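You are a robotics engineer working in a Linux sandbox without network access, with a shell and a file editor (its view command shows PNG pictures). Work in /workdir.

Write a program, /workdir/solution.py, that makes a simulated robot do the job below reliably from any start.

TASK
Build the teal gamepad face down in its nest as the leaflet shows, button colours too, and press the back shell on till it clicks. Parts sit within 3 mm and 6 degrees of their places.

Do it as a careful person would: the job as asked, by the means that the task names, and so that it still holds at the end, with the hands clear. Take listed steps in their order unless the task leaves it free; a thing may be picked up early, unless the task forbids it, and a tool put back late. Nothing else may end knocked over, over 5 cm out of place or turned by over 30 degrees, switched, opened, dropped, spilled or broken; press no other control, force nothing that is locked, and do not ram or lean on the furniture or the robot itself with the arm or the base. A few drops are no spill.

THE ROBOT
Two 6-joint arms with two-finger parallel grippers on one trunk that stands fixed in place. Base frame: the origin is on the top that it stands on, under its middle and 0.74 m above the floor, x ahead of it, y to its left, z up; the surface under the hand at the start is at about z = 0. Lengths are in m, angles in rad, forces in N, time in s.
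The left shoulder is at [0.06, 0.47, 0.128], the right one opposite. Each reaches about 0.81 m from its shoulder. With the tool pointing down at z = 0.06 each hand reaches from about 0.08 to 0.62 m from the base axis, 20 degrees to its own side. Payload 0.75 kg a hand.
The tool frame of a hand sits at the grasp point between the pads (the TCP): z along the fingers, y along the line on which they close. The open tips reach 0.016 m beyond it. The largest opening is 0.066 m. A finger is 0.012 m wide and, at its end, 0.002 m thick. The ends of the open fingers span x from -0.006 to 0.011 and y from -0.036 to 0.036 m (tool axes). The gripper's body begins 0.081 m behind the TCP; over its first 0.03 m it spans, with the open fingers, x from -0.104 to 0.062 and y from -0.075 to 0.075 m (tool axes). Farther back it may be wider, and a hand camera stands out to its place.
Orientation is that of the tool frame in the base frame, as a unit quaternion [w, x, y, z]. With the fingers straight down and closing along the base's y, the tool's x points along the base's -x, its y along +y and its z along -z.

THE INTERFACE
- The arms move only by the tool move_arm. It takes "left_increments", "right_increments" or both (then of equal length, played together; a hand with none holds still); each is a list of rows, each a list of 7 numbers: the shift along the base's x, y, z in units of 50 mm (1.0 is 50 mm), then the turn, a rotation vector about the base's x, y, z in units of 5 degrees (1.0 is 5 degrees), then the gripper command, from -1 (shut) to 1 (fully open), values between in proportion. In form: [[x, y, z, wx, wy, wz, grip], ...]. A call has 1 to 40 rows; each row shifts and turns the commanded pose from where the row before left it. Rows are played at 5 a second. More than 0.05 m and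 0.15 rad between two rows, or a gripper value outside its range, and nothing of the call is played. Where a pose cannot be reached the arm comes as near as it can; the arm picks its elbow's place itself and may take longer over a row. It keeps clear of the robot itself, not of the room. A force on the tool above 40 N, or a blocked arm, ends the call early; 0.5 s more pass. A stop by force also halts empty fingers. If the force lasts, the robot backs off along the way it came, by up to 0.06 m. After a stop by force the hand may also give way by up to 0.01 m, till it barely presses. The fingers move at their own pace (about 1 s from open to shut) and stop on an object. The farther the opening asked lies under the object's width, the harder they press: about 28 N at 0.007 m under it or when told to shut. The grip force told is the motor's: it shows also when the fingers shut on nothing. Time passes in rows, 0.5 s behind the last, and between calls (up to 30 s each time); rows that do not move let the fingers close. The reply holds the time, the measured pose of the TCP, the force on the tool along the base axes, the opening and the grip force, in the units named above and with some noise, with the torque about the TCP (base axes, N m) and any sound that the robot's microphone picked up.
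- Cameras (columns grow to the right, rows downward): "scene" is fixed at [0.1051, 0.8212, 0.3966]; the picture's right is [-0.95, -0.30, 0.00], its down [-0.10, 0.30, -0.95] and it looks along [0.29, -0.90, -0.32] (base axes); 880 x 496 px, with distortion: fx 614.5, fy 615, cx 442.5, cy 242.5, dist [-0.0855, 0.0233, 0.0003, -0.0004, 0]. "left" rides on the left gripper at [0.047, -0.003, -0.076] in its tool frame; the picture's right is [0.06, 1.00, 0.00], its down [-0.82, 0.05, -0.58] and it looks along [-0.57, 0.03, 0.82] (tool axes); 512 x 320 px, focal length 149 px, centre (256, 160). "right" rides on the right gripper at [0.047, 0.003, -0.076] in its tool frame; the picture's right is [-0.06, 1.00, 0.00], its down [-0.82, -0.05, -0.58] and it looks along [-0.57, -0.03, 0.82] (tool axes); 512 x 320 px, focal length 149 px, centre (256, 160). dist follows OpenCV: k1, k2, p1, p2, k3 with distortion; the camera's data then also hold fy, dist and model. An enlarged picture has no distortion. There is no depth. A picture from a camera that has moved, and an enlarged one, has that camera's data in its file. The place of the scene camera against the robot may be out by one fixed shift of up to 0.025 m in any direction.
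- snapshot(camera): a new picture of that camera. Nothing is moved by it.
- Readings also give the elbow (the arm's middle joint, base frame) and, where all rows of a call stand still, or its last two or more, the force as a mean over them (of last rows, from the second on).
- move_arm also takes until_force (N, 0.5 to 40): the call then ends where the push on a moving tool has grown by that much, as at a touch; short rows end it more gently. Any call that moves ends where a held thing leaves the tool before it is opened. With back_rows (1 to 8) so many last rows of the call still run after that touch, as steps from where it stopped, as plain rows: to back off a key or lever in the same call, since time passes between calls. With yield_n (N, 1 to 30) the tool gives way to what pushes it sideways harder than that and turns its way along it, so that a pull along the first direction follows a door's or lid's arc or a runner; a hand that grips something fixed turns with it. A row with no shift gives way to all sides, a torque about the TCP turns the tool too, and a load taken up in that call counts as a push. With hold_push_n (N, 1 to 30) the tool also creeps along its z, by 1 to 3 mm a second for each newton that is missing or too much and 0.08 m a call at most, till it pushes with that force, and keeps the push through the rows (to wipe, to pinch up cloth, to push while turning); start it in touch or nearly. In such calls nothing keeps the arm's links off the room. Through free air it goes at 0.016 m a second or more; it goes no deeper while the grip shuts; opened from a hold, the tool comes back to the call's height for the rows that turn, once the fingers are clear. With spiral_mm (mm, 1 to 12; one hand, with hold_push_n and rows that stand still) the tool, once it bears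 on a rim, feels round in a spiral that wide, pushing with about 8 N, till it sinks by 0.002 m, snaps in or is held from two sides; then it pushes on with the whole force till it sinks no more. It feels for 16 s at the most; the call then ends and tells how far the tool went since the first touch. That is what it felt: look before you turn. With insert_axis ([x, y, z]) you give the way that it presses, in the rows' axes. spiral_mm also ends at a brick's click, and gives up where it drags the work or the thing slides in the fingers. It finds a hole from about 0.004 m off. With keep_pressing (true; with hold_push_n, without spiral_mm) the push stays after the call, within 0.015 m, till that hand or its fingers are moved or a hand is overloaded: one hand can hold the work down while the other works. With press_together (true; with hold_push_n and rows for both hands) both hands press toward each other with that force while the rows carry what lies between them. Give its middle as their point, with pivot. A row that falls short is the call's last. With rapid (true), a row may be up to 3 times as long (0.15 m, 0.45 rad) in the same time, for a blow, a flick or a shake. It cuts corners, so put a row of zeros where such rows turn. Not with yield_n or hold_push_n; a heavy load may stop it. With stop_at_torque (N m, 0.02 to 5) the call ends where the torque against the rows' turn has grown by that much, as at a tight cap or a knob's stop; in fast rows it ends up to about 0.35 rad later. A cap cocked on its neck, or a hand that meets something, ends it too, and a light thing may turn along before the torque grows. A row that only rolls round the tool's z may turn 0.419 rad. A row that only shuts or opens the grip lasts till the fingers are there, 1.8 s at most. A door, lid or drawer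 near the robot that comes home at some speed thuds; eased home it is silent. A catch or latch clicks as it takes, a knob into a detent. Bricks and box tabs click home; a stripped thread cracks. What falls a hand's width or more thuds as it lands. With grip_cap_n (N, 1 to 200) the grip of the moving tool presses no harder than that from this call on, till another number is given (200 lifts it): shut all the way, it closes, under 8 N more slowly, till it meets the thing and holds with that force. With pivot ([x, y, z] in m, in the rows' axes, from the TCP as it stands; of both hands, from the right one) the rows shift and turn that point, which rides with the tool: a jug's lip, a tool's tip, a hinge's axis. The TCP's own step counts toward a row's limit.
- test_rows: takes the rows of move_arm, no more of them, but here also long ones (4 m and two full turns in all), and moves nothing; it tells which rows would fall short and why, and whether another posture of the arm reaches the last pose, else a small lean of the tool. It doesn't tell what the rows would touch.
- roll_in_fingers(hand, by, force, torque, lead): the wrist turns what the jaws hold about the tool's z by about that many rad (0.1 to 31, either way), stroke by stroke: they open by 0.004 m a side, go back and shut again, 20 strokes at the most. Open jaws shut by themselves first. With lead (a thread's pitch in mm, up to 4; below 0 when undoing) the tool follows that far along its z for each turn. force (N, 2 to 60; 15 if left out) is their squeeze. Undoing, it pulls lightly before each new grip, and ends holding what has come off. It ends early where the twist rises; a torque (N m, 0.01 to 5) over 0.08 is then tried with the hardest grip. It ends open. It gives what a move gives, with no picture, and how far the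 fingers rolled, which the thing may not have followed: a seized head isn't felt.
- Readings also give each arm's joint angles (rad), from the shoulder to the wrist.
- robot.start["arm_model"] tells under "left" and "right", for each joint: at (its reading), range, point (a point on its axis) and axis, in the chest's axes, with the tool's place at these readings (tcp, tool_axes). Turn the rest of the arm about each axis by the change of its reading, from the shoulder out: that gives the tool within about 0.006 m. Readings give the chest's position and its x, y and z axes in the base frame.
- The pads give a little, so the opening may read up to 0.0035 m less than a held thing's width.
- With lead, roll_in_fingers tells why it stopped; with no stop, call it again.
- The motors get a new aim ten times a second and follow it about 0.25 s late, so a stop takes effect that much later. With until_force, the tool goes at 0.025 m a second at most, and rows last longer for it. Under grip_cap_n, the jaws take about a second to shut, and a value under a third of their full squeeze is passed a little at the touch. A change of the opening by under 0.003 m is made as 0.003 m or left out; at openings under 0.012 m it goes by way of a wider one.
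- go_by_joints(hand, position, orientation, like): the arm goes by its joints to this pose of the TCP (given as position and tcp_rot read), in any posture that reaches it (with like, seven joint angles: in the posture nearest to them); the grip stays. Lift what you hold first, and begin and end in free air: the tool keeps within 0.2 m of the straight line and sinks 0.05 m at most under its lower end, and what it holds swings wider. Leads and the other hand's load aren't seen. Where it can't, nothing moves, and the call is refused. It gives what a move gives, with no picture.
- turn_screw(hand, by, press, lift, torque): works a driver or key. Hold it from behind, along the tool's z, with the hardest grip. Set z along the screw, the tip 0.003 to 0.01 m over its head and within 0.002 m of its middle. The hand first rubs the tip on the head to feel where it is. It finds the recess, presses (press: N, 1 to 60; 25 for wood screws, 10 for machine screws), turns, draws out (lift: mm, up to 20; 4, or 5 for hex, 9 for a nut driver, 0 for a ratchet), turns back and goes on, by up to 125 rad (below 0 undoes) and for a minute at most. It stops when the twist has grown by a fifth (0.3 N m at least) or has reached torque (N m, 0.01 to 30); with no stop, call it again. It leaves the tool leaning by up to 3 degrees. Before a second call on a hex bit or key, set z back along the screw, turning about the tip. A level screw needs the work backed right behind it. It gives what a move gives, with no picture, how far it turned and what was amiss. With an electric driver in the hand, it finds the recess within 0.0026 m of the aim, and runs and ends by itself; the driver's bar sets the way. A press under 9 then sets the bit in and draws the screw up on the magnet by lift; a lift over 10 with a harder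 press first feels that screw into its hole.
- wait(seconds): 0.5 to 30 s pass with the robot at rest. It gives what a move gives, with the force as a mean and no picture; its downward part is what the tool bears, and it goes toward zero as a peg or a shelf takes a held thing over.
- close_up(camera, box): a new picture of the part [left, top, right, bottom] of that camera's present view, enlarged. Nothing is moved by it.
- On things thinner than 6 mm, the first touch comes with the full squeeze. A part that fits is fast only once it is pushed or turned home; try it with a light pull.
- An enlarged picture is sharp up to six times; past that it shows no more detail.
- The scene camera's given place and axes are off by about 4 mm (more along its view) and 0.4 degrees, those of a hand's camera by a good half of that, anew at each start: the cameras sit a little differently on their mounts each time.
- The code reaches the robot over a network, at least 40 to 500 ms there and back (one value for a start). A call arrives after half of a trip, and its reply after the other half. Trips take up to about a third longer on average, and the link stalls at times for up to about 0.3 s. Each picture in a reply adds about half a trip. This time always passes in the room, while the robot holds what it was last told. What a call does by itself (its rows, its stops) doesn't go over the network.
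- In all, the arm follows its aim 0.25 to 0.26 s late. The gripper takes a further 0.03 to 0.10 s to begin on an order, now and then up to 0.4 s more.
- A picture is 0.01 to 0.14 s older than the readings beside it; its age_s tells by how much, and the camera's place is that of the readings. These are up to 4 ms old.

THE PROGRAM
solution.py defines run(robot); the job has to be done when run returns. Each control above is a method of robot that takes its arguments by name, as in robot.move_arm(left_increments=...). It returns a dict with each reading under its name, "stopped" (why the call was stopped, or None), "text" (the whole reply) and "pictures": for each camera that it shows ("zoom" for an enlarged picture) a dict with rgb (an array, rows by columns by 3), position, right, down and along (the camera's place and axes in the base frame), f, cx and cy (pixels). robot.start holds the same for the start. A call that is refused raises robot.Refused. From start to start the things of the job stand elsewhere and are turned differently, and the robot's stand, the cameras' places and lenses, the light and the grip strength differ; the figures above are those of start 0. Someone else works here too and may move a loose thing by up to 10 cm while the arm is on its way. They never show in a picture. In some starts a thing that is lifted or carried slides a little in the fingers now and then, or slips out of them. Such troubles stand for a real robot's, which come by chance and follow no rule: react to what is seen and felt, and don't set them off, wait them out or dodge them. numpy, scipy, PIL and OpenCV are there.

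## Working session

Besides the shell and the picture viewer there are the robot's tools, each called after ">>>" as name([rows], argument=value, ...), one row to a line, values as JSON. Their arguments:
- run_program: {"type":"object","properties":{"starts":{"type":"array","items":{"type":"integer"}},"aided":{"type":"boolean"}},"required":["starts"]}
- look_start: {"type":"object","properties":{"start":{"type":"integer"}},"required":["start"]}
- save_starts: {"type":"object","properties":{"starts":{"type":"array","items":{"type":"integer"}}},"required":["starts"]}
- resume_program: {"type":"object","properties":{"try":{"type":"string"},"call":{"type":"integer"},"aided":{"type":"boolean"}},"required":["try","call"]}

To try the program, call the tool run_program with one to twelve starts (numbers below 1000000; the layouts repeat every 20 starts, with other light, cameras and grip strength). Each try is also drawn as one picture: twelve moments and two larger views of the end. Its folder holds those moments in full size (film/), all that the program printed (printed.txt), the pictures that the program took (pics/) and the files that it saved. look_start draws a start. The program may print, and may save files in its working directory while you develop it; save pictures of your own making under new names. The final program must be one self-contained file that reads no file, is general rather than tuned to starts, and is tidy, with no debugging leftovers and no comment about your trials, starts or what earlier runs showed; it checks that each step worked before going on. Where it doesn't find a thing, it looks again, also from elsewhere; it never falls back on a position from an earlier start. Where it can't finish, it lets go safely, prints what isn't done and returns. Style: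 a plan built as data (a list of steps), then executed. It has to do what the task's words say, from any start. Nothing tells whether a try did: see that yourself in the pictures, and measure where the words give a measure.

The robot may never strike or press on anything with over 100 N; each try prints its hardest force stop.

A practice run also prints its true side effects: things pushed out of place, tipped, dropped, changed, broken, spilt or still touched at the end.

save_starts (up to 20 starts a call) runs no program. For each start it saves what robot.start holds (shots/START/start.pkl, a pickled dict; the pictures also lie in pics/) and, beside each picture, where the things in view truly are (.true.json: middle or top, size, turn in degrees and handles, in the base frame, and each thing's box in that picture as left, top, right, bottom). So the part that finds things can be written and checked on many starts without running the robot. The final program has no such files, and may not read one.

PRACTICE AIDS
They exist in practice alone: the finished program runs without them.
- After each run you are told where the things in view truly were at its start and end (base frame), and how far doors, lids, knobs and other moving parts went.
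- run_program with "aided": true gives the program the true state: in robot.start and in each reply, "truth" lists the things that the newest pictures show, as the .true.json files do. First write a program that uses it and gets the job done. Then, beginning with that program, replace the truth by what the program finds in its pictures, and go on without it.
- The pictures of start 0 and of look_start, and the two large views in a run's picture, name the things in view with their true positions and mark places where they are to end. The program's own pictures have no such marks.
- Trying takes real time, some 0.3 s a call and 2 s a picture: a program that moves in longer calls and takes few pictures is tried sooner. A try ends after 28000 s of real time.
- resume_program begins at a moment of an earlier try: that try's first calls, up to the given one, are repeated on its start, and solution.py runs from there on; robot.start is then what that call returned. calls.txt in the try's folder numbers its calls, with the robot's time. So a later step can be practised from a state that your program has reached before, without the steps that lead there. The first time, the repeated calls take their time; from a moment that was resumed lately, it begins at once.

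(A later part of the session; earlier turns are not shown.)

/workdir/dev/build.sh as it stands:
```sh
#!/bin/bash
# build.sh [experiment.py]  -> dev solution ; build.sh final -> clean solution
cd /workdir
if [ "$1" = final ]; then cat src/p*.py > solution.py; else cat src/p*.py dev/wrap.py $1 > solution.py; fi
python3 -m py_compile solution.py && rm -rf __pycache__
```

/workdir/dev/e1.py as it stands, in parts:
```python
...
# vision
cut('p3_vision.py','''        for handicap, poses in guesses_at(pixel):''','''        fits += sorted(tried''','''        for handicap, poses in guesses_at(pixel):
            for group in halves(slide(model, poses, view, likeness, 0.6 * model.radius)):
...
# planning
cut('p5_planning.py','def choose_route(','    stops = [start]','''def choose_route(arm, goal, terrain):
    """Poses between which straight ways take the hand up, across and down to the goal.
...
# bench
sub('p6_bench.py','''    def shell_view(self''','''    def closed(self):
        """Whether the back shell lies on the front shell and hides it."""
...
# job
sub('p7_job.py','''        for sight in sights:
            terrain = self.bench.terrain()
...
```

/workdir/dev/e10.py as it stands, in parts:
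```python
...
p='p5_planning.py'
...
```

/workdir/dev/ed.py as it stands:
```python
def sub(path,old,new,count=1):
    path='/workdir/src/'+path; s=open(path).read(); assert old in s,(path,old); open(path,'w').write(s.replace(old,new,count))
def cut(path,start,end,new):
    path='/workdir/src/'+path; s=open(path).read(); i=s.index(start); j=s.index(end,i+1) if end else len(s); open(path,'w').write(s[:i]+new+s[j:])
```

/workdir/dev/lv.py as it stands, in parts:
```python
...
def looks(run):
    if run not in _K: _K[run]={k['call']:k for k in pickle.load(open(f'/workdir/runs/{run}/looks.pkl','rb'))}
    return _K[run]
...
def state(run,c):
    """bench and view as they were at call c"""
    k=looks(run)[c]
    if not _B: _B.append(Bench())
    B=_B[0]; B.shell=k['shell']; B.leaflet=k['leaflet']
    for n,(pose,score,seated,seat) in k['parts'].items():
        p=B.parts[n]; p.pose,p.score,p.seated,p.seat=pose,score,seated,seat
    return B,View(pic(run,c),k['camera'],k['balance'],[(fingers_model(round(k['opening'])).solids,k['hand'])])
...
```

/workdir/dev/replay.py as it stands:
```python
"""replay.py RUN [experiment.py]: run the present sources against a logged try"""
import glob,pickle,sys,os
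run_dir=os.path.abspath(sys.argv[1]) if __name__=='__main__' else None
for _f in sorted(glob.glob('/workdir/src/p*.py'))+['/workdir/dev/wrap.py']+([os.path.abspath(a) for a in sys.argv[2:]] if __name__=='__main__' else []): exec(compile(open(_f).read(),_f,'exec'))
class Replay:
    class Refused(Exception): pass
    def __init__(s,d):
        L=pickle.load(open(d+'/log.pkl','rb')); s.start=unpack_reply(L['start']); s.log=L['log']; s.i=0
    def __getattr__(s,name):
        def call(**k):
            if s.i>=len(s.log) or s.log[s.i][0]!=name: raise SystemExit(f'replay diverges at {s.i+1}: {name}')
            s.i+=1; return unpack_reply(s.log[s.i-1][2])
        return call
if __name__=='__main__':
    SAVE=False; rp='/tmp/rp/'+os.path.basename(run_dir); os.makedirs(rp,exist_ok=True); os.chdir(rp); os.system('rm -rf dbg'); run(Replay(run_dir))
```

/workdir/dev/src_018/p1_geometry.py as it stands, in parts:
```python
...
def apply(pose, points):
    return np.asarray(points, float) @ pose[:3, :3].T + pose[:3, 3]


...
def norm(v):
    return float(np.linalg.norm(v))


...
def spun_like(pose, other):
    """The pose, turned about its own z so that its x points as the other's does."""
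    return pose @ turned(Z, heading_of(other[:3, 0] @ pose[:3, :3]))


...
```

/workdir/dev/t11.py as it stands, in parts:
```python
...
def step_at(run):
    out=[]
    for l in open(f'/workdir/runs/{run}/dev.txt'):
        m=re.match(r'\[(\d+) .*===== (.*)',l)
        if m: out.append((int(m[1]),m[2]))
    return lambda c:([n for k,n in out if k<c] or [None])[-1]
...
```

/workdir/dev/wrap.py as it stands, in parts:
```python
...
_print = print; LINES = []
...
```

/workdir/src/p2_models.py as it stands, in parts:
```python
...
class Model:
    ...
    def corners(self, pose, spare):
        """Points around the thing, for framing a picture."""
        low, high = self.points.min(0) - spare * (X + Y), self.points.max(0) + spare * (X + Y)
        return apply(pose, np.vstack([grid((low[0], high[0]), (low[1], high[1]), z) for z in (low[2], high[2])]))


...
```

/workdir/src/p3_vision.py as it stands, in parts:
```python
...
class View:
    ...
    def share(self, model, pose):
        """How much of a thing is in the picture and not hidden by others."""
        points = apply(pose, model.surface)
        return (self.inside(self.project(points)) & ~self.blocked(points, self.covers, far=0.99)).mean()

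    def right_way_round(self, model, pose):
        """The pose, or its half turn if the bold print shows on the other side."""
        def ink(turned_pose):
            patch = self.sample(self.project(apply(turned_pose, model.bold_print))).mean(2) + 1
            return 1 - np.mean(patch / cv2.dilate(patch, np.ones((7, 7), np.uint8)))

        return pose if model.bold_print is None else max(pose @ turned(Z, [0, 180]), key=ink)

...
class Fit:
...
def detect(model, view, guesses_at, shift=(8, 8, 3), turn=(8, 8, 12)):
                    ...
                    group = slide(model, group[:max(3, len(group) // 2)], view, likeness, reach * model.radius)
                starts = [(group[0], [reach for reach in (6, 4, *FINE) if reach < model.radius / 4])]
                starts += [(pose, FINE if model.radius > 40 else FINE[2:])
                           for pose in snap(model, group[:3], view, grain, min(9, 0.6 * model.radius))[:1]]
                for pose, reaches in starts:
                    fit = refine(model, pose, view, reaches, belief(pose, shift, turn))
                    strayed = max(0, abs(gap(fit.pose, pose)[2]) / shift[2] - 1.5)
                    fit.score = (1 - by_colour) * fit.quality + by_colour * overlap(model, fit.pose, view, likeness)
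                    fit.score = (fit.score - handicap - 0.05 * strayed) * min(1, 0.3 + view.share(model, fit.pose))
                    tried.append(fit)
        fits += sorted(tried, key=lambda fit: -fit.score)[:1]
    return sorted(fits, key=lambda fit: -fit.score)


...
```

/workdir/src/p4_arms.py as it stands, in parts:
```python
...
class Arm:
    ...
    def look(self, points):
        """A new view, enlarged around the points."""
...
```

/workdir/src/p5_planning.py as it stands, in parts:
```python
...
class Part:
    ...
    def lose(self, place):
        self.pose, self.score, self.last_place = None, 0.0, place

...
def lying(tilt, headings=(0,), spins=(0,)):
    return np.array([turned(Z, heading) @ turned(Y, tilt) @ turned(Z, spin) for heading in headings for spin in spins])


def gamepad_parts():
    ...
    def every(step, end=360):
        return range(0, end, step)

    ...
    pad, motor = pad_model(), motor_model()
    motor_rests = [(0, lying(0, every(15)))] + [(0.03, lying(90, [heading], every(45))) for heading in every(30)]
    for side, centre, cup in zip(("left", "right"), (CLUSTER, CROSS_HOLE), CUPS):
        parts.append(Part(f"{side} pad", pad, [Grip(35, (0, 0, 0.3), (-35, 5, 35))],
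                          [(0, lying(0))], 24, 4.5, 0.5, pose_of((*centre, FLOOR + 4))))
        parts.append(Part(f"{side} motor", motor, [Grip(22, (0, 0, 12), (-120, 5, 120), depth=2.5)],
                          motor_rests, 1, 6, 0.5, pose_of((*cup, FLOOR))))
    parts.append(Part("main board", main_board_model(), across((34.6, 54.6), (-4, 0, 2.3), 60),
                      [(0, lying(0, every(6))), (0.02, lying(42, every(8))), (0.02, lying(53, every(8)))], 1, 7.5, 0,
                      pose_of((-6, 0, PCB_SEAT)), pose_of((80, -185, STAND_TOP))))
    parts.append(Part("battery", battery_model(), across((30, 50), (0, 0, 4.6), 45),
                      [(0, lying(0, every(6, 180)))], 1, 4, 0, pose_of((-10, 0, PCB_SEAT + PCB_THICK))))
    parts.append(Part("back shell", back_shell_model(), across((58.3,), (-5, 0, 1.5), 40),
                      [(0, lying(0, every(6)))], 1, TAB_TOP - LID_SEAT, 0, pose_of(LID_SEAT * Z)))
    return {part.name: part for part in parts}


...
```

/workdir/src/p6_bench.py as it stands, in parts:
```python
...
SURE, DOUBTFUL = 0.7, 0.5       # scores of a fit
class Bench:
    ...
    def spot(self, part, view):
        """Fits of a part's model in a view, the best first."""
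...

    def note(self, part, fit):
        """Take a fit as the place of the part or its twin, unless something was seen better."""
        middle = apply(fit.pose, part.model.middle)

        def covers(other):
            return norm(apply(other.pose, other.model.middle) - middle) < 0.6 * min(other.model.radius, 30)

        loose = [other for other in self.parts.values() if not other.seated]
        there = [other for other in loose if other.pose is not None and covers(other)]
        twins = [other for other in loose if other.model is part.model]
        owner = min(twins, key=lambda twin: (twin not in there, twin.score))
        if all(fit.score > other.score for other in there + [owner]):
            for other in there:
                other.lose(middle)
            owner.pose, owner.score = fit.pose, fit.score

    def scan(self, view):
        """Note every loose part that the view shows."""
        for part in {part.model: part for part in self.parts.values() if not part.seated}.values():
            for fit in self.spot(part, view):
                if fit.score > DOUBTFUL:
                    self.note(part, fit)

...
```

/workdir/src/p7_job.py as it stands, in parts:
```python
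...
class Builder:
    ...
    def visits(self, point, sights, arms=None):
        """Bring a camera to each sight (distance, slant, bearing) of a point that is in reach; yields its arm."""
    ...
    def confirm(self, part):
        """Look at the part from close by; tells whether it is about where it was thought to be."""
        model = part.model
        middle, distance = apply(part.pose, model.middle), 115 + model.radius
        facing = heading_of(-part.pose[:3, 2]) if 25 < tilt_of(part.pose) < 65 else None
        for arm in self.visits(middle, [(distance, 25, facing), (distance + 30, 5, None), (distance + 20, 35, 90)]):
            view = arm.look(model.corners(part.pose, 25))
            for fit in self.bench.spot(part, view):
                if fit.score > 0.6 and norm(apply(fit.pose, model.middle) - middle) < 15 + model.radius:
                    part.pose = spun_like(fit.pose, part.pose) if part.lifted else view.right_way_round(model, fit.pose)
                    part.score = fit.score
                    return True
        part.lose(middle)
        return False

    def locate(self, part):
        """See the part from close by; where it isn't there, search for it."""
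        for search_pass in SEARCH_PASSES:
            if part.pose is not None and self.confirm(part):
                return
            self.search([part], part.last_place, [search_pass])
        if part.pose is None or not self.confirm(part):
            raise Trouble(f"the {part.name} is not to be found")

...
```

View /workdir/v/a.png

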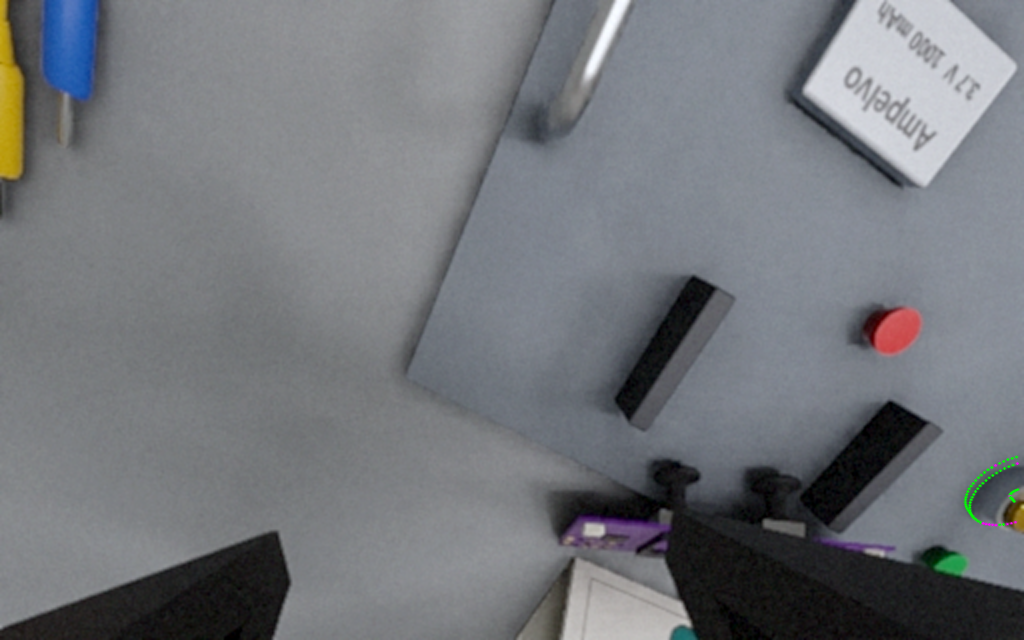

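```bash
cd /workdir/dev; cat > e2.py <<'E'
from ed import *
sub('p3_vision.py','''                    fit.score = (fit.score - handicap - 0.05 * strayed) * min(1, 0.3 + view.share(model, fit.pose))
''','''                    fit.score -= handicap + 0.05 * strayed
                    fit.score *= min(1, view.share(model, fit.pose) + 0.05 + model.radius / 200)
''')
sub('p5_planning.py','(0.02, lying(42, every(8))), (0.02, lying(53, every(8)))','(0, lying(42, every(8))), (0, lying(53, every(8)))')
sub('p6_bench.py','''    def note(self''','''    def kinds(self):
        """One loose part of each model."""
        return {part.model: part for part in self.parts.values() if not part.seated}.values()

    def identify(self, part, view):
        """The part's fit about where it is thought to be; it scores nothing if a rival fits there better."""
        def best_near(candidate, place, reach):
            fits = [fit for fit in self.spot(candidate, view) if norm(apply(fit.pose, candidate.model.middle) - place) < reach]
            return (fits or [Fit(part.pose)])[0]

        model = part.model
        fit = best_near(part, apply(part.pose, model.middle), 15 + model.radius)
        rivals = [other for other in self.kinds() if other.model is not model and other.model.radius + model.radius < 36]
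        if any(best_near(rival, apply(fit.pose, model.middle), 12).score > fit.score + 0.02 for rival in rivals):
            return Fit(part.pose)
        return replace(fit, pose=spun_like(fit.pose, part.pose) if part.lifted else view.right_way_round(model, fit.pose))

    def note(self''')
sub('p6_bench.py','for part in {part.model: part for part in self.parts.values() if not part.seated}.values():','for part in self.kinds():')
cut('p7_job.py','''        for arm in self.visits(middle, [(distance, 25, facing)''','    def locate','''        best = Fit(part.pose)
        for arm in self.visits(middle, [(distance, 25, facing), (distance + 30, 5, None), (distance + 20, 35, 90)]):
            fit = self.bench.identify(part, arm.look(model.corners(part.pose, 25)))
            best = fit if fit.score > best.score else best
            if best.score > SURE:
                break
        if best.score < DOUBTFUL + 0.05:
            part.lose(middle)
            return False
        part.pose, part.score = best.pose, best.score
        return True

''')
E
python3 e2.py; cat > q1.py <<'E'
from lv import *
from replay import _print
from t11 import step_at
import time
for run in sys.argv[1:]:
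    at=step_at(run); t0=time.process_time(); out=[]
    for c,k in looks(run).items():
        if k['who']=='confirm' and abs(k['shell'][0,3])<600:
            B,v=state(run,c); n=at(c); p=B.parts['back shell' if n=='press' else n]
            f=B.identify(p,v); out.append(f"{c}:{n[:3]}{n[-6:-4]} {f.score:.2f}")
            if 'motor' in n and f.score>.5:
                for w in ('yellow button','cross'):
                    q=B.parts[w]; q.pose=p.pose; q.seated=False; out[-1]+=f" as {w[0]} {B.identify(q,v).score:.2f}"
    _print(run,f'{time.process_time()-t0:.0f}s',' | '.join(out),flush=True)
E
python3 q1.py 018_start20 018_start23 018_start33 & python3 t10.py 0 9 1 2 4 7 10 12 13 15 16; wait
```

```text
0 [351.  50.] 4s main bo: r20[-4,-4] r3[29,-20 c12 q0.9]
9 [351. -50.] 6s main bo: r6[-17,35] r1[0,0 c12 q1.3]
1 [351. -50.] 6s left mo: l36[25,25] l7[-50,40] l1[0,0 c8 q1.2]
2 [ 301. -100.] 4s 
4 [351.   0.] 4s 
018_start20 26s 74:redbu 0.89 | 100:redbu 0.75 | 162:yelbu 0.75 | 194:blubu 0.94 | 222:grebu 0.87 | 253:croc 0.75 | 255:croc 0.87 | 294:lefft 0.89 | 325:right 0.90 | 355:lef m 0.00 | 357:lef m 0.00 | 359:lef m 0.00 | 371:lef m 0.81 as y 0.00 as c 0.00 | 400:rig m 0.79 as y 0.00 as c 0.31 | 430:mai b 0.65 | 432:mai b 0.70 | 434:mai b 0.62 | 468:mai b 0.61 | 470:mai b 0.68 | 472:mai b 0.65 | 524:mai b 0.62 | 526:mai b 0.64
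7 [351. -50.] 7s blue bu: r34[-22,-22] l12[-39,40 c5 q1.4] | cross: l3[-15,-15] r2[-15,-15 c2 q1.6]
10 [351. -50.] 6s cross: l3[-15,-15] r2[-15,-15 c2 q1.7]
12 [351. -50.] 6s green b: r31[-22,-22] r8[-49,30 c2 q1.5]
018_start23 22s 70:redbu 0.89 | 98:yelbu 0.90 | 126:blubu 0.92 | 156:grebu 0.73 | 190:grebu 0.00 | 192:grebu 0.00 | 194:grebu 0.00 | 206:grebu 0.59 | 208:grebu 0.99 | 236:croc 0.79 | 238:croc 0.80 | 285:lefft 0.93 | 316:right 0.92 | 348:lef m 0.83 as y 0.49 as c 0.00 | 380:rig m 0.84 as y 0.00 as c 0.19 | 411:mai b 0.78 | 441:batat 0.95 | 473:bac s 0.95 | 521:bac s 0.93
13 [301.  50.] 5s yellow : r34[-34,-34] r12[-49,30 c0 q1.1] | blue bu: r32[-24,-24] r12[-49,30 c0 q1.3]
15 [ 301. -100.] 4s left mo: r34[5,5] l8[-50,40] l1[0,0 c8 q1.0]
16 [ 351. -100.] 4s green b: r32[6,6] r14[-39,40 c1 q1.8]
018_start33 65s 74:redbu 0.89 | 105:yelbu 0.80 | 129:yelbu 0.87 | 158:blubu 0.77 | 183:blubu 0.85 | 213:grebu 0.81 | 246:croc 0.59 | 248:croc 0.72 | 250:croc 0.59 | 256:croc 0.69 | 258:croc 0.76 | 301:lefft 0.86 | 328:right 0.86 | 358:lef m 0.82 as y 0.00 as c 0.00 | 362:lef m 0.82 as y 0.00 as c 0.00 | 366:lef m 0.83 as y 0.00 as c 0.00 | 370:lef m 0.81 as y 0.00 as c 0.00 | 374:lef m 0.82 as y 0.00 as c 0.00 | 378:lef m 0.81 as y 0.00 as c 0.00 | 382:lef m 0.83 as y 0.00 as c 0.00 | 386:lef m 0.81 as y 0.00 as c 0.00 | 412:lef m 0.71 as y 0.00 as c 0.00 | 443:rig m 0.78 as y 0.00 as c 0.21 | 472:mai b 0.83 | 502:batat 0.83 | 546:bac s 0.86 | 595:bac s 0.78 | 643:bac s 0.79 | 689:bac s 0.79 | 734:bac s 0.79 | 778:bac s 0.92 | 824:bac s 0.93
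```

```bash
cd /workdir/dev; python3 t10.py 3 5 6 8 11 & python3 t10.py 14 17 18 19; wait; ./build.sh
```

```text
3 [351. -50.] 6s 
14 [301. -50.] 6s 
5 [ 351. -100.] 4s 
17 [ 351. -100.] 3s 
6 [301.   0.] 4s 
18 [351. -50.] 5s 
8 [351.   0.] 4s 
19 [ 301. -100.] 5s cross: l3[-15,-15] r2[-15,-15 c2 q1.9]
11 [351. -50.] 6s cross: l3[-15,-15] r2[-15,-15 c2 q1.7]
```

>>> run_program(starts=[21,22,24,27,29,30,32,35,36,40])

```text
start 21: the program ran to its end; ended at 973 s after 604 calls; force stops 0; side effects: none; picture: runs/019_start21/film.png
truly, at the start (base frame, m): red pad button middle [0.386, 0.026, 0.013], turned -133.0 degrees; yellow pad button middle [0.477, -0.152, 0.013], turned -13.0 degrees; blue pad button middle [0.393, -0.034, 0.013], turned 0.0 degrees; green pad button middle [0.379, -0.174, 0.013], turned -115.0 degrees; direction cross middle [0.235, 0.106, 0.014], turned 112.0 degrees; contact pad middle [0.305, 0.14, 0.016], turned -90.0 degrees; contact pad middle [0.305, 0.2, 0.016], turned -90.0 degrees; main board middle [0.43, -0.235, 0.022], turned -90.0 degrees; flat battery middle [0.345, -0.265, 0.011], turned -90.0 degrees; upright rumble motor middle [0.499, -0.003, 0.011], turned -94.0 degrees; upright rumble motor middle [0.209, -0.241, 0.011], turned 6.0 degrees; teal back shell middle [0.416, 0.145, 0.015], turned -90.0 degrees; front shell middle [0.328, -0.05, 0.032], turned -90.0 degrees; grey work board middle [0.35, -0.05, 0.022], turned -90.0 degrees; teal gamepad leaflet middle [0.614, 0.029, 0.133], turned -89.0 degrees; yellow cloth middle [0.299, 0.501, 0.023], its own corners [[0.298, 0.508, 0.001], [0.269, 0.407, 0.001], [0.282, 0.477, 0.06], [0.32, 0.619, 0.001]], 22% lying open
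truly, at the end (base frame, m): red pad button middle [0.367, 0.0, 0.025], turned -169.0 degrees; blue pad button middle [0.341, 0.0, 0.025], turned -169.0 degrees; green pad button middle [0.354, -0.012, 0.025], turned -18.0 degrees; direction cross middle [0.353, -0.096, 0.026], turned 90.0 degrees; contact pad middle [0.353, -0.096, 0.033], turned -149.0 degrees; contact pad middle [0.353, 0.0, 0.033], turned 134.0 degrees; main board middle [0.348, -0.048, 0.026], turned -90.0 degrees; flat battery middle [0.343, -0.048, 0.042], turned -90.0 degrees; teal back shell middle [0.331, -0.047, 0.044], turned -90.0 degrees; yellow cloth middle [0.299, 0.501, 0.023], its own corners [[0.298, 0.508, 0.001], [0.269, 0.407, 0.001], [0.282, 0.477, 0.06], [0.32, 0.619, 0.001]], 22% lying open; blue jack plug middle [0.438, -0.476, 0.006], turned -90.0 degrees; blue patch lead middle [0.303, -0.578, 0.002]; yellow patch lead middle [0.328, -0.578, 0.002]; white patch lead middle [0.354, -0.578, 0.002]; yellow jack plug middle [0.466, -0.494, 0.006], turned -90.0 degrees; red patch lead middle [0.381, -0.578, 0.002]
[38] The leaflet shows: {'far': 'red', 'left': 'yellow', 'near': 'blue', 'right': 'green'}
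[118] Trouble: the red button does not sit right.
[499] Trouble: neither hand can take the battery on from where it is.
[503] Trouble: neither hand can take the battery on from where it is.
[507] Trouble: neither hand can take the battery on from where it is.
[551] Trouble: the left arm was stopped in row 7 (left hand): the held thing left the tool.
[603] The back shell has clicked home.
[604] sim 973 real 1579 cpu 130

start 22: the program ran to its end; ended at 865 s after 508 calls; force stops 0; side effects: pad main is still touched; picture: runs/019_start22/film.png
truly, at the start (base frame, m): red pad button middle [0.361, -0.175, 0.013], turned 95.0 degrees; yellow pad button middle [0.333, -0.237, 0.013], turned 2.0 degrees; blue pad button middle [0.449, -0.082, 0.007], turned 93.0 degrees; green pad button middle [0.36, -0.071, 0.013], turned 58.0 degrees; direction cross middle [0.218, 0.032, 0.014], turned -52.0 degrees; contact pad middle [0.255, 0.09, 0.016], turned -90.0 degrees; contact pad middle [0.255, 0.15, 0.016], turned -90.0 degrees; main board middle [0.38, -0.285, 0.022], turned -90.0 degrees; flat battery middle [0.314, -0.301, 0.011], turned -155.0 degrees; upright rumble motor middle [0.423, -0.147, 0.017], turned -12.0 degrees; upright rumble motor middle [0.162, -0.148, 0.014], turned -10.0 degrees; teal back shell middle [0.366, 0.095, 0.015], turned -90.0 degrees; teal gamepad leaflet middle [0.571, -0.105, 0.133], turned -90.0 degrees; front shell middle [0.278, -0.1, 0.032], turned -90.0 degrees; grey work board middle [0.3, -0.1, 0.022], turned -90.0 degrees; blue jack plug middle [0.388, -0.526, 0.006], turned -90.0 degrees
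truly, at the end (base frame, m): red pad button middle [0.365, -0.339, 0.055], turned -140.0 degrees; yellow pad button middle [0.379, -0.35, 0.053], turned -95.0 degrees; green pad button middle [0.376, -0.325, 0.054], turned -5.0 degrees; direction cross middle [0.367, -0.243, 0.056], turned 96.0 degrees; contact pad middle [0.368, -0.243, 0.063], turned 11.0 degrees; contact pad middle [0.386, -0.342, 0.063], turned -31.0 degrees; main board middle [0.38, -0.282, 0.061], turned 91.0 degrees; flat battery middle [0.315, -0.3, 0.011], turned -155.0 degrees; upright rumble motor middle [0.431, -0.349, 0.062], turned 97.0 degrees; upright rumble motor middle [0.417, -0.22, 0.063], turned 94.0 degrees; teal back shell middle [0.366, 0.095, 0.015], turned -90.0 degrees; front shell middle [0.395, -0.287, 0.059], turned 96.0 degrees; yellow cloth middle [0.249, 0.452, 0.023], its own corners [[0.247, 0.458, 0.001], [0.219, 0.357, 0.001], [0.232, 0.427, 0.06], [0.27, 0.57, 0.001]], 22% lying open; grey work board middle [0.301, -0.099, 0.022], turned -90.0 degrees; blue jack plug middle [0.388, -0.526, 0.006], turned -90.0 degrees; teal gamepad leaflet middle [0.571, -0.105, 0.133], turned -90.0 degrees
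[38] The leaflet shows: {'far': 'red', 'left': 'yellow', 'near': 'blue', 'right': 'green'}
[315] Trouble: the right motor is no longer where it was.
[326] Trouble: the right motor is no longer where it was.
[347] Trouble: the fingers missed the right motor.
[417] Trouble: the main board does not sit right.
[442] Trouble: the front shell is not where it was.
[451] Trouble: something is in the way under the main board.
[459] Trouble: something is in the way under the main board.
[468] Trouble: something is in the way under the main board.
[476] Trouble: something is in the way under the main board.
[484] Trouble: something is in the way under the main board.
[493] Trouble: something is in the way under the main board.
[493] Not done: install main board; install battery; install back shell; press home back shell
[501] Trouble: something is in the way under the main board.
[502] Trouble: there is no room to set the main board down.
[503] Trouble: there is no room to set the main board down.
[504] Trouble: there is no room to set the main board down.
[505] Trouble: there is no room to set the main board down.
[506] Trouble: there is no room to set the main board down.
[507] Trouble: there is no room to set the main board down.
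[508] Trouble: there is no room to set the main board down.
[508] Not done: the hands are not clear of the work.
[508] sim 864 real 1637 cpu 140

start 24: the program ran to its end; ended at 1015 s after 551 calls; force stops 0; side effects: none; picture: runs/019_start24/film.png
truly, at the start (base frame, m): red pad button middle [0.342, 0.139, 0.013], turned 83.0 degrees; yellow pad button middle [0.492, -0.066, 0.007], turned -34.0 degrees; blue pad button middle [0.401, -0.04, 0.013], turned -52.0 degrees; green pad button middle [0.385, 0.078, 0.013], turned -118.0 degrees; direction cross middle [0.231, 0.21, 0.014], turned 124.0 degrees; contact pad middle [0.305, 0.19, 0.016], turned -90.0 degrees; contact pad middle [0.305, 0.25, 0.016], turned -90.0 degrees; main board middle [0.461, -0.19, 0.022], turned 83.0 degrees; flat battery middle [0.381, -0.196, 0.011], turned -108.0 degrees; upright rumble motor middle [0.385, -0.134, 0.017], turned -46.0 degrees; upright rumble motor middle [0.209, -0.179, 0.013], turned -28.0 degrees; teal back shell middle [0.416, 0.195, 0.015], turned -90.0 degrees; front shell middle [0.328, 0.0, 0.032], turned -90.0 degrees; grey work board middle [0.35, 0.0, 0.022], turned -90.0 degrees; teal gamepad leaflet middle [0.621, -0.005, 0.133], turned -91.0 degrees; yellow cloth middle [0.299, 0.552, 0.023], its own corners [[0.297, 0.558, 0.001], [0.269, 0.457, 0.001], [0.281, 0.527, 0.06], [0.32, 0.67, 0.001]], 22% lying open
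truly, at the end (base frame, m): red pad button middle [0.366, 0.046, 0.025], turned 124.0 degrees; blue pad button middle [0.34, 0.046, 0.025], turned 160.0 degrees; green pad button middle [0.354, 0.033, 0.025], turned 125.0 degrees; contact pad middle [0.352, -0.049, 0.033], turned 17.0 degrees; contact pad middle [0.353, 0.047, 0.033], turned 136.0 degrees; main board middle [0.347, -0.001, 0.026], turned -90.0 degrees; flat battery middle [0.342, -0.001, 0.042], turned -90.0 degrees; upright rumble motor middle [0.302, 0.063, 0.038], turned -88.0 degrees; teal back shell middle [0.33, -0.002, 0.044], turned -90.0 degrees; blue patch lead middle [0.304, -0.528, 0.002]; yellow patch lead middle [0.329, -0.528, 0.002]; yellow cloth middle [0.299, 0.552, 0.023], its own corners [[0.297, 0.558, 0.001], [0.269, 0.457, 0.001], [0.281, 0.527, 0.06], [0.32, 0.67, 0.001]], 22% lying open; white patch lead middle [0.354, -0.528, 0.002]; blue jack plug middle [0.438, -0.426, 0.006], turned -90.0 degrees; red patch lead middle [0.381, -0.528, 0.002]; green patch lead middle [0.408, -0.528, 0.002]
[38] The leaflet shows: {'far': 'red', 'left': 'yellow', 'near': 'blue', 'right': 'green'}
[191] Trouble: the blue button does not sit right.
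[212] Trouble: the blue button has shifted in the fingers.
[550] The back shell has clicked home.
[551] sim 1015 real 1681 cpu 141

start 27: the program ran to its end; ended at 2249 s after 1003 calls; force stops 0; side effects: none; picture: runs/019_start27/film.png
truly, at the start (base frame, m): red pad button middle [0.492, 0.068, 0.007], turned -128.0 degrees; yellow pad button middle [0.382, -0.228, 0.013], turned 131.0 degrees; blue pad button middle [0.5, -0.159, 0.006], turned -49.0 degrees; green pad button middle [0.397, -0.152, 0.013], turned 1.0 degrees; direction cross middle [0.358, 0.28, 0.008], turned -101.0 degrees; contact pad middle [0.305, 0.14, 0.016], turned -90.0 degrees; contact pad middle [0.305, 0.2, 0.016], turned -90.0 degrees; main board middle [0.43, -0.235, 0.022], turned -90.0 degrees; flat battery middle [0.468, -0.079, 0.011], turned -19.0 degrees; upright rumble motor middle [0.357, -0.161, 0.017], turned -104.0 degrees; teal back shell middle [0.416, 0.145, 0.015], turned -90.0 degrees; front shell middle [0.328, -0.05, 0.032], turned -90.0 degrees; grey work board middle [0.35, -0.05, 0.022], turned -90.0 degrees; teal gamepad leaflet middle [0.615, -0.05, 0.133], turned -90.0 degrees; blue jack plug middle [0.438, -0.476, 0.006], turned -90.0 degrees; yellow cloth middle [0.299, 0.502, 0.023], its own corners [[0.297, 0.508, 0.001], [0.269, 0.407, 0.001], [0.282, 0.477, 0.06], [0.32, 0.62, 0.001]], 22% lying open
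truly, at the end (base frame, m): red pad button middle [0.365, -0.001, 0.025], turned -124.0 degrees; yellow pad button middle [0.351, 0.012, 0.025], turned -161.0 degrees; green pad button middle [0.352, -0.014, 0.025], turned 26.0 degrees; direction cross middle [0.351, -0.097, 0.026], turned 180.0 degrees; contact pad middle [0.352, -0.096, 0.033], turned -151.0 degrees; contact pad middle [0.351, -0.001, 0.033], turned 139.0 degrees; main board middle [0.387, -0.104, 0.029], turned -86.0 degrees; flat battery middle [0.468, -0.078, 0.011], turned -19.0 degrees; upright rumble motor middle [0.301, -0.113, 0.038], turned -91.0 degrees; upright rumble motor middle [0.301, 0.017, 0.038], turned -90.0 degrees; teal back shell middle [0.416, 0.146, 0.015], turned -90.0 degrees; yellow cloth middle [0.299, 0.502, 0.023], its own corners [[0.297, 0.508, 0.001], [0.269, 0.407, 0.001], [0.282, 0.477, 0.06], [0.32, 0.62, 0.001]], 22% lying open; blue jack plug middle [0.438, -0.476, 0.006], turned -90.0 degrees; blue patch lead middle [0.304, -0.578, 0.002]; yellow patch lead middle [0.329, -0.578, 0.002]; white patch lead middle [0.354, -0.578, 0.002]
[38] The leaflet shows: {'far': 'red', 'left': 'yellow', 'near': 'blue', 'right': 'green'}
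[397] Trouble: the right arm was stopped in row 7 (right hand): the held thing left the tool.
[417] Trouble: the right arm was stopped in row 9 (right hand): the held thing left the tool.
[545] Trouble: the main board is not to be found.
[679] Trouble: the main board is not to be found.
[722] Trouble: the main board is no longer where it was.
[730] Trouble: neither hand can take the main board on from where it is.
[869] Trouble: the main board is not to be found.
[1002] Trouble: the main board is not to be found.
[1002] Not done: install main board; install battery; install back shell; press home back shell
[1003] sim 2249 real 3061 cpu 481

start 29: the program ran to its end; ended at 717 s after 389 calls; force stops 0; side effects: none; picture: runs/019_start29/film.png
truly, at the start (base frame, m): yellow pad button middle [0.424, -0.003, 0.013], turned -163.0 degrees; blue pad button middle [0.419, -0.229, 0.013], turned 128.0 degrees; green pad button middle [0.405, 0.033, 0.013], turned -167.0 degrees; direction cross middle [0.233, -0.025, 0.014], turned 58.0 degrees; contact pad middle [0.305, 0.14, 0.016], turned -90.0 degrees; contact pad middle [0.305, 0.2, 0.016], turned -90.0 degrees; main board middle [0.496, -0.25, 0.013], turned -98.0 degrees; flat battery middle [0.367, -0.237, 0.011], turned -15.0 degrees; upright rumble motor middle [0.345, -0.185, 0.017], turned -90.0 degrees; upright rumble motor middle [0.242, -0.265, 0.017], turned 155.0 degrees; teal back shell middle [0.416, 0.145, 0.015], turned -90.0 degrees; front shell middle [0.328, -0.05, 0.032], turned -90.0 degrees; grey work board middle [0.35, -0.05, 0.022], turned -90.0 degrees; teal gamepad leaflet middle [0.619, 0.05, 0.133], turned -89.0 degrees; yellow cloth middle [0.299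, 0.501, 0.023], its own corners [[0.298, 0.508, 0.001], [0.269, 0.407, 0.001], [0.282, 0.477, 0.06], [0.32, 0.619, 0.001]], 22% lying open; blue jack plug middle [0.438, -0.476, 0.006], turned -90.0 degrees
truly, at the end (base frame, m): blue pad button middle [0.338, -0.002, 0.025], turned 112.0 degrees; direction cross middle [0.352, -0.098, 0.026], turned 0.0 degrees; contact pad middle [0.352, -0.099, 0.033], turned -164.0 degrees; contact pad middle [0.352, -0.003, 0.033], turned -32.0 degrees; main board middle [0.502, -0.251, 0.009], turned -95.0 degrees; flat battery middle [0.367, -0.237, 0.011], turned -15.0 degrees; upright rumble motor middle [0.3, 0.015, 0.038], turned -91.0 degrees; upright rumble motor middle [0.3, -0.115, 0.038], turned -90.0 degrees; teal back shell middle [0.417, 0.145, 0.015], turned -90.0 degrees; yellow cloth middle [0.299, 0.501, 0.023], its own corners [[0.298, 0.508, 0.001], [0.269, 0.407, 0.001], [0.282, 0.477, 0.06], [0.32, 0.619, 0.001]], 22% lying open; blue jack plug middle [0.438, -0.476, 0.006], turned -90.0 degrees; yellow jack plug middle [0.466, -0.494, 0.006], turned -90.0 degrees; white jack plug middle [0.494, -0.512, 0.006], turned -90.0 degrees; grey work board middle [0.35, -0.05, 0.022], turned -90.0 degrees; red jack plug middle [0.523, -0.53, 0.006], turned -90.0 degrees; front shell middle [0.329, -0.05, 0.032], turned -90.0 degrees
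[39] The leaflet shows: {'far': 'red', 'left': 'yellow', 'near': 'blue', 'right': 'green'}
Traceback (most recent call last):
  File "solution.py", line 2051, in run
    try: globals().get('experiment', _run)(ROBOT)
         ~~~~~~~~~~~~~~~~~~~~~~~~~~~~~~~~~^^^^^^^
  File "solution.py", line 1974, in run
    if not builder.attempt(*step):
           ~~~~~~~~~~~~~~~^^^^^^^
  File "solution.py", line 1943, in attempt
    getattr(self, action)(*arguments)
    ~~~~~~~~~~~~~~~~~~~~~^^^^^^^^^^^^
  File "solution.py", line 2065, in g
    r = f(*a, **k)
  File "solution.py", line 1901, in install
    load = self.pick(part)
  File "solution.py", line 1738, in pick
    load = plan_transfer(part, holds, self.arms, bench)
  File "solution.py", line 2065, in g
    r = f(*a, **k)
  File "solution.py", line 1339, in plan_transfer
    relay = best_transfer(part, holds, stopovers(part, arms, bench, terrain), terrain)
                                       ~~~~~~~~~^^^^^^^^^^^^^^^^^^^^^^^^^^^^
  File "solution.py", line 1321, in stopovers
    costs = np.concatenate([onward_costs(part, arms, group, seats, terrain) + extra for group, extra in zip(groups, (0, 12))])
                            ~~~~~~~~~~~~^^^^^^^^^^^^^^^^^^^^^^^^^^^^^^^^^^^
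  File "solution.py", line 1293, in onward_costs
    grasps, own = grasps_of(grip, starts[0], 1 if grip.azimuths else 2)
                                  ~~~~~~^^^
IndexError: index 0 is out of bounds for axis 0 with size 0
[389] sim 716 real 1188 cpu 124

start 30: the program ran to its end; ended at 1044 s after 597 calls; force stops 0; side effects: none; picture: runs/019_start30/film.png
truly, at the start (base frame, m): red pad button middle [0.356, -0.135, 0.013], turned -173.0 degrees; yellow pad button middle [0.429, -0.013, 0.013], turned -35.0 degrees; blue pad button middle [0.405, 0.022, 0.013], turned 149.0 degrees; green pad button middle [0.37, -0.217, 0.013], turned -75.0 degrees; direction cross middle [0.354, 0.29, 0.008], turned 39.0 degrees; contact pad middle [0.305, 0.14, 0.016], turned -90.0 degrees; contact pad middle [0.305, 0.2, 0.016], turned -90.0 degrees; main board middle [0.446, -0.237, 0.022], turned -90.0 degrees; flat battery middle [0.345, -0.265, 0.011], turned -90.0 degrees; upright rumble motor middle [0.385, -0.176, 0.017], turned -102.0 degrees; upright rumble motor middle [0.21, -0.073, 0.013], turned 8.0 degrees; teal back shell middle [0.416, 0.145, 0.015], turned -90.0 degrees; front shell middle [0.328, -0.05, 0.032], turned -90.0 degrees; grey work board middle [0.35, -0.05, 0.022], turned -90.0 degrees; teal gamepad leaflet middle [0.6, -0.007, 0.133], turned -91.0 degrees; blue jack plug middle [0.438, -0.476, 0.006], turned -90.0 degrees
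truly, at the end (base frame, m): green pad button middle [0.352, -0.013, 0.025], turned -12.0 degrees; direction cross middle [0.353, -0.096, 0.026], turned 0.0 degrees; contact pad middle [0.353, -0.095, 0.033], turned -164.0 degrees; contact pad middle [0.353, 0.001, 0.033], turned 18.0 degrees; main board middle [0.347, -0.047, 0.026], turned -90.0 degrees; flat battery middle [0.343, -0.046, 0.042], turned -90.0 degrees; upright rumble motor middle [0.302, -0.112, 0.038], turned -90.0 degrees; upright rumble motor middle [0.302, 0.018, 0.038], turned -89.0 degrees; teal back shell middle [0.417, 0.146, 0.015], turned -90.0 degrees; front shell middle [0.33, -0.047, 0.032], turned -90.0 degrees; grey work board middle [0.352, -0.048, 0.022], turned -90.0 degrees; teal gamepad leaflet middle [0.6, -0.007, 0.133], turned -91.0 degrees; blue jack plug middle [0.438, -0.476, 0.006], turned -90.0 degrees; blue patch lead middle [0.304, -0.578, 0.002]; yellow patch lead middle [0.329, -0.578, 0.002]; white patch lead middle [0.354, -0.578, 0.002]
[38] The leaflet shows: {'far': 'red', 'left': 'yellow', 'near': 'blue', 'right': 'green'}
[146] Trouble: the red button does not go into its place.
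[387] Trouble: the left pad does not sit right.
Traceback (most recent call last):
  File "solution.py", line 2051, in run
    try: globals().get('experiment', _run)(ROBOT)
         ~~~~~~~~~~~~~~~~~~~~~~~~~~~~~~~~~^^^^^^^
  File "solution.py", line 1974, in run
    if not builder.attempt(*step):
           ~~~~~~~~~~~~~~~^^^^^^^
  File "solution.py", line 1943, in attempt
    getattr(self, action)(*arguments)
    ~~~~~~~~~~~~~~~~~~~~~^^^^^^^^^^^^
  File "solution.py", line 2065, in g
    r = f(*a, **k)
  File "solution.py", line 1901, in install
    load = self.pick(part)
  File "solution.py", line 1738, in pick
    load = plan_transfer(part, holds, self.arms, bench)
  File "solution.py", line 2065, in g
    r = f(*a, **k)
  File "solution.py", line 1339, in plan_transfer
    relay = best_transfer(part, holds, stopovers(part, arms, bench, terrain), terrain)
                                       ~~~~~~~~~^^^^^^^^^^^^^^^^^^^^^^^^^^^^
  File "solution.py", line 1321, in stopovers
    costs = np.concatenate([onward_costs(part, arms, group, seats, terrain) + extra for group, extra in zip(groups, (0, 12))])
                            ~~~~~~~~~~~~^^^^^^^^^^^^^^^^^^^^^^^^^^^^^^^^^^^
  File "solution.py", line 1293, in onward_costs
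    grasps, own = grasps_of(grip, starts[0], 1 if grip.azimuths else 2)
                                  ~~~~~~^^^
IndexError: index 0 is out of bounds for axis 0 with size 0
[597] sim 1044 real 1664 cpu 153

start 32: the program ran to its end; ended at 978 s after 589 calls; force stops 0; side effects: none; picture: runs/019_start32/film.png
truly, at the start (base frame, m): red pad button middle [0.393, -0.027, 0.013], turned 6.0 degrees; yellow pad button middle [0.363, -0.15, 0.013], turned -146.0 degrees; green pad button middle [0.491, -0.082, 0.006], turned -74.0 degrees; direction cross middle [0.234, 0.124, 0.014], turned 102.0 degrees; contact pad middle [0.305, 0.14, 0.016], turned -90.0 degrees; contact pad middle [0.305, 0.2, 0.016], turned -90.0 degrees; main board middle [0.43, -0.235, 0.022], turned -90.0 degrees; flat battery middle [0.345, -0.265, 0.011], turned -90.0 degrees; upright rumble motor middle [0.345, -0.185, 0.017], turned -90.0 degrees; upright rumble motor middle [0.247, -0.28, 0.017], turned -128.0 degrees; teal back shell middle [0.416, 0.145, 0.015], turned -90.0 degrees; front shell middle [0.328, -0.05, 0.032], turned -90.0 degrees; grey work board middle [0.35, -0.05, 0.022], turned -90.0 degrees; teal gamepad leaflet middle [0.614, -0.08, 0.133], turned -93.0 degrees; yellow cloth middle [0.299, 0.502, 0.023], its own corners [[0.297, 0.508, 0.001], [0.269, 0.407, 0.001], [0.282, 0.477, 0.06], [0.32, 0.62, 0.001]], 22% lying open
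truly, at the end (base frame, m): red pad button middle [0.367, 0.0, 0.025], turned 11.0 degrees; yellow pad button middle [0.354, 0.013, 0.025], turned -146.0 degrees; direction cross middle [0.354, -0.096, 0.026], turned 90.0 degrees; contact pad middle [0.354, -0.097, 0.033], turned -164.0 degrees; contact pad middle [0.354, 0.0, 0.033], turned 144.0 degrees; main board middle [0.348, -0.048, 0.026], turned -90.0 degrees; flat battery middle [0.343, -0.048, 0.042], turned -90.0 degrees; upright rumble motor middle [0.303, 0.017, 0.038], turned -92.0 degrees; upright rumble motor middle [0.303, -0.113, 0.038], turned -90.0 degrees; teal back shell middle [0.332, -0.047, 0.044], turned -90.0 degrees; yellow cloth middle [0.299, 0.502, 0.023], its own corners [[0.297, 0.508, 0.001], [0.269, 0.407, 0.001], [0.282, 0.477, 0.06], [0.32, 0.62, 0.001]], 22% lying open; blue jack plug middle [0.438, -0.476, 0.006], turned -90.0 degrees; blue patch lead middle [0.304, -0.578, 0.002]; yellow patch lead middle [0.329, -0.578, 0.002]; white patch lead middle [0.354, -0.578, 0.002]; yellow jack plug middle [0.466, -0.494, 0.006], turned -90.0 degrees
[38] The leaflet shows: {'far': 'red', 'left': 'yellow', 'near': 'blue', 'right': 'green'}
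[154] Trouble: the red button does not sit right.
[162] Trouble: the red button is no longer where it was.
[588] The back shell has clicked home.
[589] sim 978 real 1611 cpu 131

start 35: the program ran to its end; ended at 598 s after 272 calls; force stops 0; side effects: none; picture: runs/019_start35/film.png
truly, at the start (base frame, m): red pad button middle [0.445, -0.063, 0.007], turned 9.0 degrees; yellow pad button middle [0.445, 0.049, 0.007], turned -8.0 degrees; blue pad button middle [0.416, -0.192, 0.013], turned 55.0 degrees; green pad button middle [0.423, -0.019, 0.013], turned 36.0 degrees; direction cross middle [0.228, 0.04, 0.014], turned 180.0 degrees; contact pad middle [0.255, 0.09, 0.016], turned -90.0 degrees; contact pad middle [0.255, 0.15, 0.016], turned -90.0 degrees; main board middle [0.38, -0.285, 0.022], turned -90.0 degrees; flat battery middle [0.295, -0.287, 0.011], turned 170.0 degrees; upright rumble motor middle [0.45, -0.127, 0.011], turned 89.0 degrees; upright rumble motor middle [0.234, -0.262, 0.017], turned -139.0 degrees; teal back shell middle [0.366, 0.095, 0.015], turned -90.0 degrees; front shell middle [0.278, -0.1, 0.032], turned -90.0 degrees; grey work board middle [0.3, -0.1, 0.022], turned -90.0 degrees; teal gamepad leaflet middle [0.565, -0.1, 0.133], turned -90.0 degrees; yellow cloth middle [0.249, 0.451, 0.023], its own corners [[0.248, 0.458, 0.001], [0.219, 0.357, 0.001], [0.232, 0.427, 0.06], [0.27, 0.569, 0.001]], 22% lying open
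truly, at the end (base frame, m): red pad button middle [0.313, -0.055, 0.016], turned -148.0 degrees; yellow pad button middle [0.3, -0.042, 0.015], turned -122.0 degrees; blue pad button middle [0.417, -0.191, 0.013], turned 55.0 degrees; green pad button middle [0.424, -0.018, 0.013], turned 36.0 degrees; direction cross middle [0.229, 0.041, 0.014], turned 180.0 degrees; contact pad middle [0.256, 0.091, 0.016], turned -90.0 degrees; contact pad middle [0.256, 0.151, 0.016], turned -90.0 degrees; main board middle [0.381, -0.284, 0.022], turned -90.0 degrees; flat battery middle [0.296, -0.286, 0.011], turned 170.0 degrees; upright rumble motor middle [0.45, -0.127, 0.011], turned 89.0 degrees; upright rumble motor middle [0.235, -0.261, 0.017], turned -139.0 degrees; teal back shell middle [0.367, 0.096, 0.015], turned -90.0 degrees; yellow cloth middle [0.249, 0.451, 0.023], its own corners [[0.248, 0.458, 0.001], [0.219, 0.357, 0.001], [0.232, 0.427, 0.06], [0.27, 0.569, 0.001]], 22% lying open; blue jack plug middle [0.388, -0.526, 0.006], turned -90.0 degrees; yellow jack plug middle [0.416, -0.544, 0.006], turned -90.0 degrees; front shell middle [0.285, -0.094, 0.054], turned -86.0 degrees
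[38] The leaflet shows: {'far': 'red', 'left': 'yellow', 'near': 'blue', 'right': 'green'}
[162] Trouble: the yellow button does not sit right.
[179] Trouble: the fingers missed the yellow button.
[197] Trouble: the fingers missed the yellow button.
[212] Trouble: the fingers missed the yellow button.
[229] Trouble: the fingers missed the yellow button.
[246] Trouble: the fingers missed the yellow button.
[260] Trouble: the yellow button is no longer where it was.
[271] Trouble: the yellow button is no longer where it was.
[271] Not done: install yellow button; install blue button; install green button; install cross; install left pad; install right pad; install left motor; install right motor; install main board; install battery; install back shell; press home back shell
[272] sim 598 real 966 cpu 146

start 36: the program ran to its end; ended at 967 s after 565 calls; force stops 0; side effects: none; picture: runs/019_start36/film.png
truly, at the start (base frame, m): red pad button middle [0.384, -0.284, 0.013], turned 102.0 degrees; yellow pad button middle [0.454, -0.033, 0.013], turned 97.0 degrees; blue pad button middle [0.383, -0.318, 0.013], turned -87.0 degrees; green pad button middle [0.498, -0.297, 0.006], turned -96.0 degrees; direction cross middle [0.233, 0.001, 0.014], turned -39.0 degrees; contact pad middle [0.305, 0.09, 0.016], turned -90.0 degrees; contact pad middle [0.305, 0.15, 0.016], turned -90.0 degrees; main board middle [0.43, -0.285, 0.022], turned -90.0 degrees; flat battery middle [0.345, -0.315, 0.011], turned -90.0 degrees; upright rumble motor middle [0.453, -0.104, 0.017], turned -34.0 degrees; upright rumble motor middle [0.233, -0.204, 0.017], turned 126.0 degrees; teal back shell middle [0.416, 0.095, 0.015], turned -90.0 degrees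; front shell middle [0.328, -0.1, 0.032], turned -90.0 degrees; grey work board middle [0.35, -0.1, 0.022], turned -90.0 degrees; blue jack plug middle [0.438, -0.526, 0.006], turned -90.0 degrees; teal gamepad leaflet middle [0.618, -0.069, 0.133], turned -91.0 degrees
truly, at the end (base frame, m): red pad button middle [0.364, -0.051, 0.025], turned 86.0 degrees; yellow pad button middle [0.351, -0.038, 0.025], turned -34.0 degrees; blue pad button middle [0.338, -0.051, 0.025], turned -54.0 degrees; direction cross middle [0.351, -0.147, 0.026], turned 0.0 degrees; contact pad middle [0.352, -0.147, 0.033], turned -147.0 degrees; contact pad middle [0.351, -0.051, 0.033], turned 137.0 degrees; main board middle [0.345, -0.099, 0.026], turned -90.0 degrees; flat battery middle [0.341, -0.099, 0.042], turned -90.0 degrees; teal back shell middle [0.329, -0.098, 0.044], turned -90.0 degrees; yellow cloth middle [0.299, 0.452, 0.023], its own corners [[0.297, 0.458, 0.001], [0.269, 0.357, 0.001], [0.282, 0.427, 0.06], [0.32, 0.57, 0.001]], 22% lying open; blue jack plug middle [0.438, -0.526, 0.006], turned -90.0 degrees; blue patch lead middle [0.304, -0.628, 0.002]; yellow patch lead middle [0.329, -0.628, 0.002]; front shell middle [0.329, -0.098, 0.032], turned -90.0 degrees; yellow jack plug middle [0.466, -0.544, 0.006], turned -90.0 degrees; white patch lead middle [0.354, -0.628, 0.002]
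[38] The leaflet shows: {'far': 'red', 'left': 'yellow', 'near': 'blue', 'right': 'green'}
[189] Trouble: the green button has shifted in the fingers.
[434] Trouble: neither hand can take the battery on from where it is.
[438] Trouble: neither hand can take the battery on from where it is.
[480] Trouble: the battery does not sit right.
[564] The back shell has clicked home.
[565] sim 967 real 1550 cpu 120

start 40: the program ran to its end; ended at 1153 s after 630 calls; force stops 0; side effects: none; picture: runs/019_start40/film.png
truly, at the start (base frame, m): red pad button middle [0.391, -0.117, 0.013], turned 118.0 degrees; yellow pad button middle [0.496, 0.031, 0.007], turned 95.0 degrees; blue pad button middle [0.426, 0.038, 0.013], turned 29.0 degrees; green pad button middle [0.447, -0.016, 0.013], turned 86.0 degrees; direction cross middle [0.234, 0.289, 0.014], turned 38.0 degrees; contact pad middle [0.305, 0.24, 0.016], turned -90.0 degrees; contact pad middle [0.305, 0.3, 0.016], turned -90.0 degrees; main board middle [0.474, -0.123, 0.015], turned -69.0 degrees; flat battery middle [0.345, -0.165, 0.011], turned -90.0 degrees; upright rumble motor middle [0.413, -0.017, 0.017], turned -80.0 degrees; upright rumble motor middle [0.241, -0.096, 0.017], turned 29.0 degrees; teal back shell middle [0.416, 0.245, 0.015], turned -90.0 degrees; front shell middle [0.328, 0.05, 0.032], turned -90.0 degrees; grey work board middle [0.35, 0.05, 0.022], turned -90.0 degrees; teal gamepad leaflet middle [0.615, 0.05, 0.133], turned -90.0 degrees; blue jack plug middle [0.438, -0.376, 0.006], turned -90.0 degrees
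truly, at the end (base frame, m): red pad button middle [0.37, 0.092, 0.025], turned -169.0 degrees; direction cross middle [0.357, -0.003, 0.026], turned 0.0 degrees; contact pad middle [0.356, -0.003, 0.033], turned -45.0 degrees; contact pad middle [0.357, 0.092, 0.033], turned 110.0 degrees; main board middle [0.351, 0.045, 0.026], turned -90.0 degrees; flat battery middle [0.346, 0.045, 0.042], turned -90.0 degrees; upright rumble motor middle [0.306, 0.11, 0.038], turned -89.0 degrees; upright rumble motor middle [0.306, -0.02, 0.038], turned -88.0 degrees; teal back shell middle [0.335, 0.044, 0.044], turned -90.0 degrees; blue patch lead middle [0.303, -0.478, 0.002]; yellow patch lead middle [0.328, -0.478, 0.002]; white patch lead middle [0.354, -0.478, 0.002]; red patch lead middle [0.381, -0.478, 0.002]; blue jack plug middle [0.438, -0.376, 0.006], turned -90.0 degrees; green patch lead middle [0.408, -0.478, 0.002]; yellow jack plug middle [0.466, -0.394, 0.006], turned -90.0 degrees
[39] The leaflet shows: {'far': 'red', 'left': 'yellow', 'near': 'blue', 'right': 'green'}
[534] Trouble: the battery does not go into its place.
[629] The back shell has clicked home.
[630] sim 1153 real 1964 cpu 135
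```

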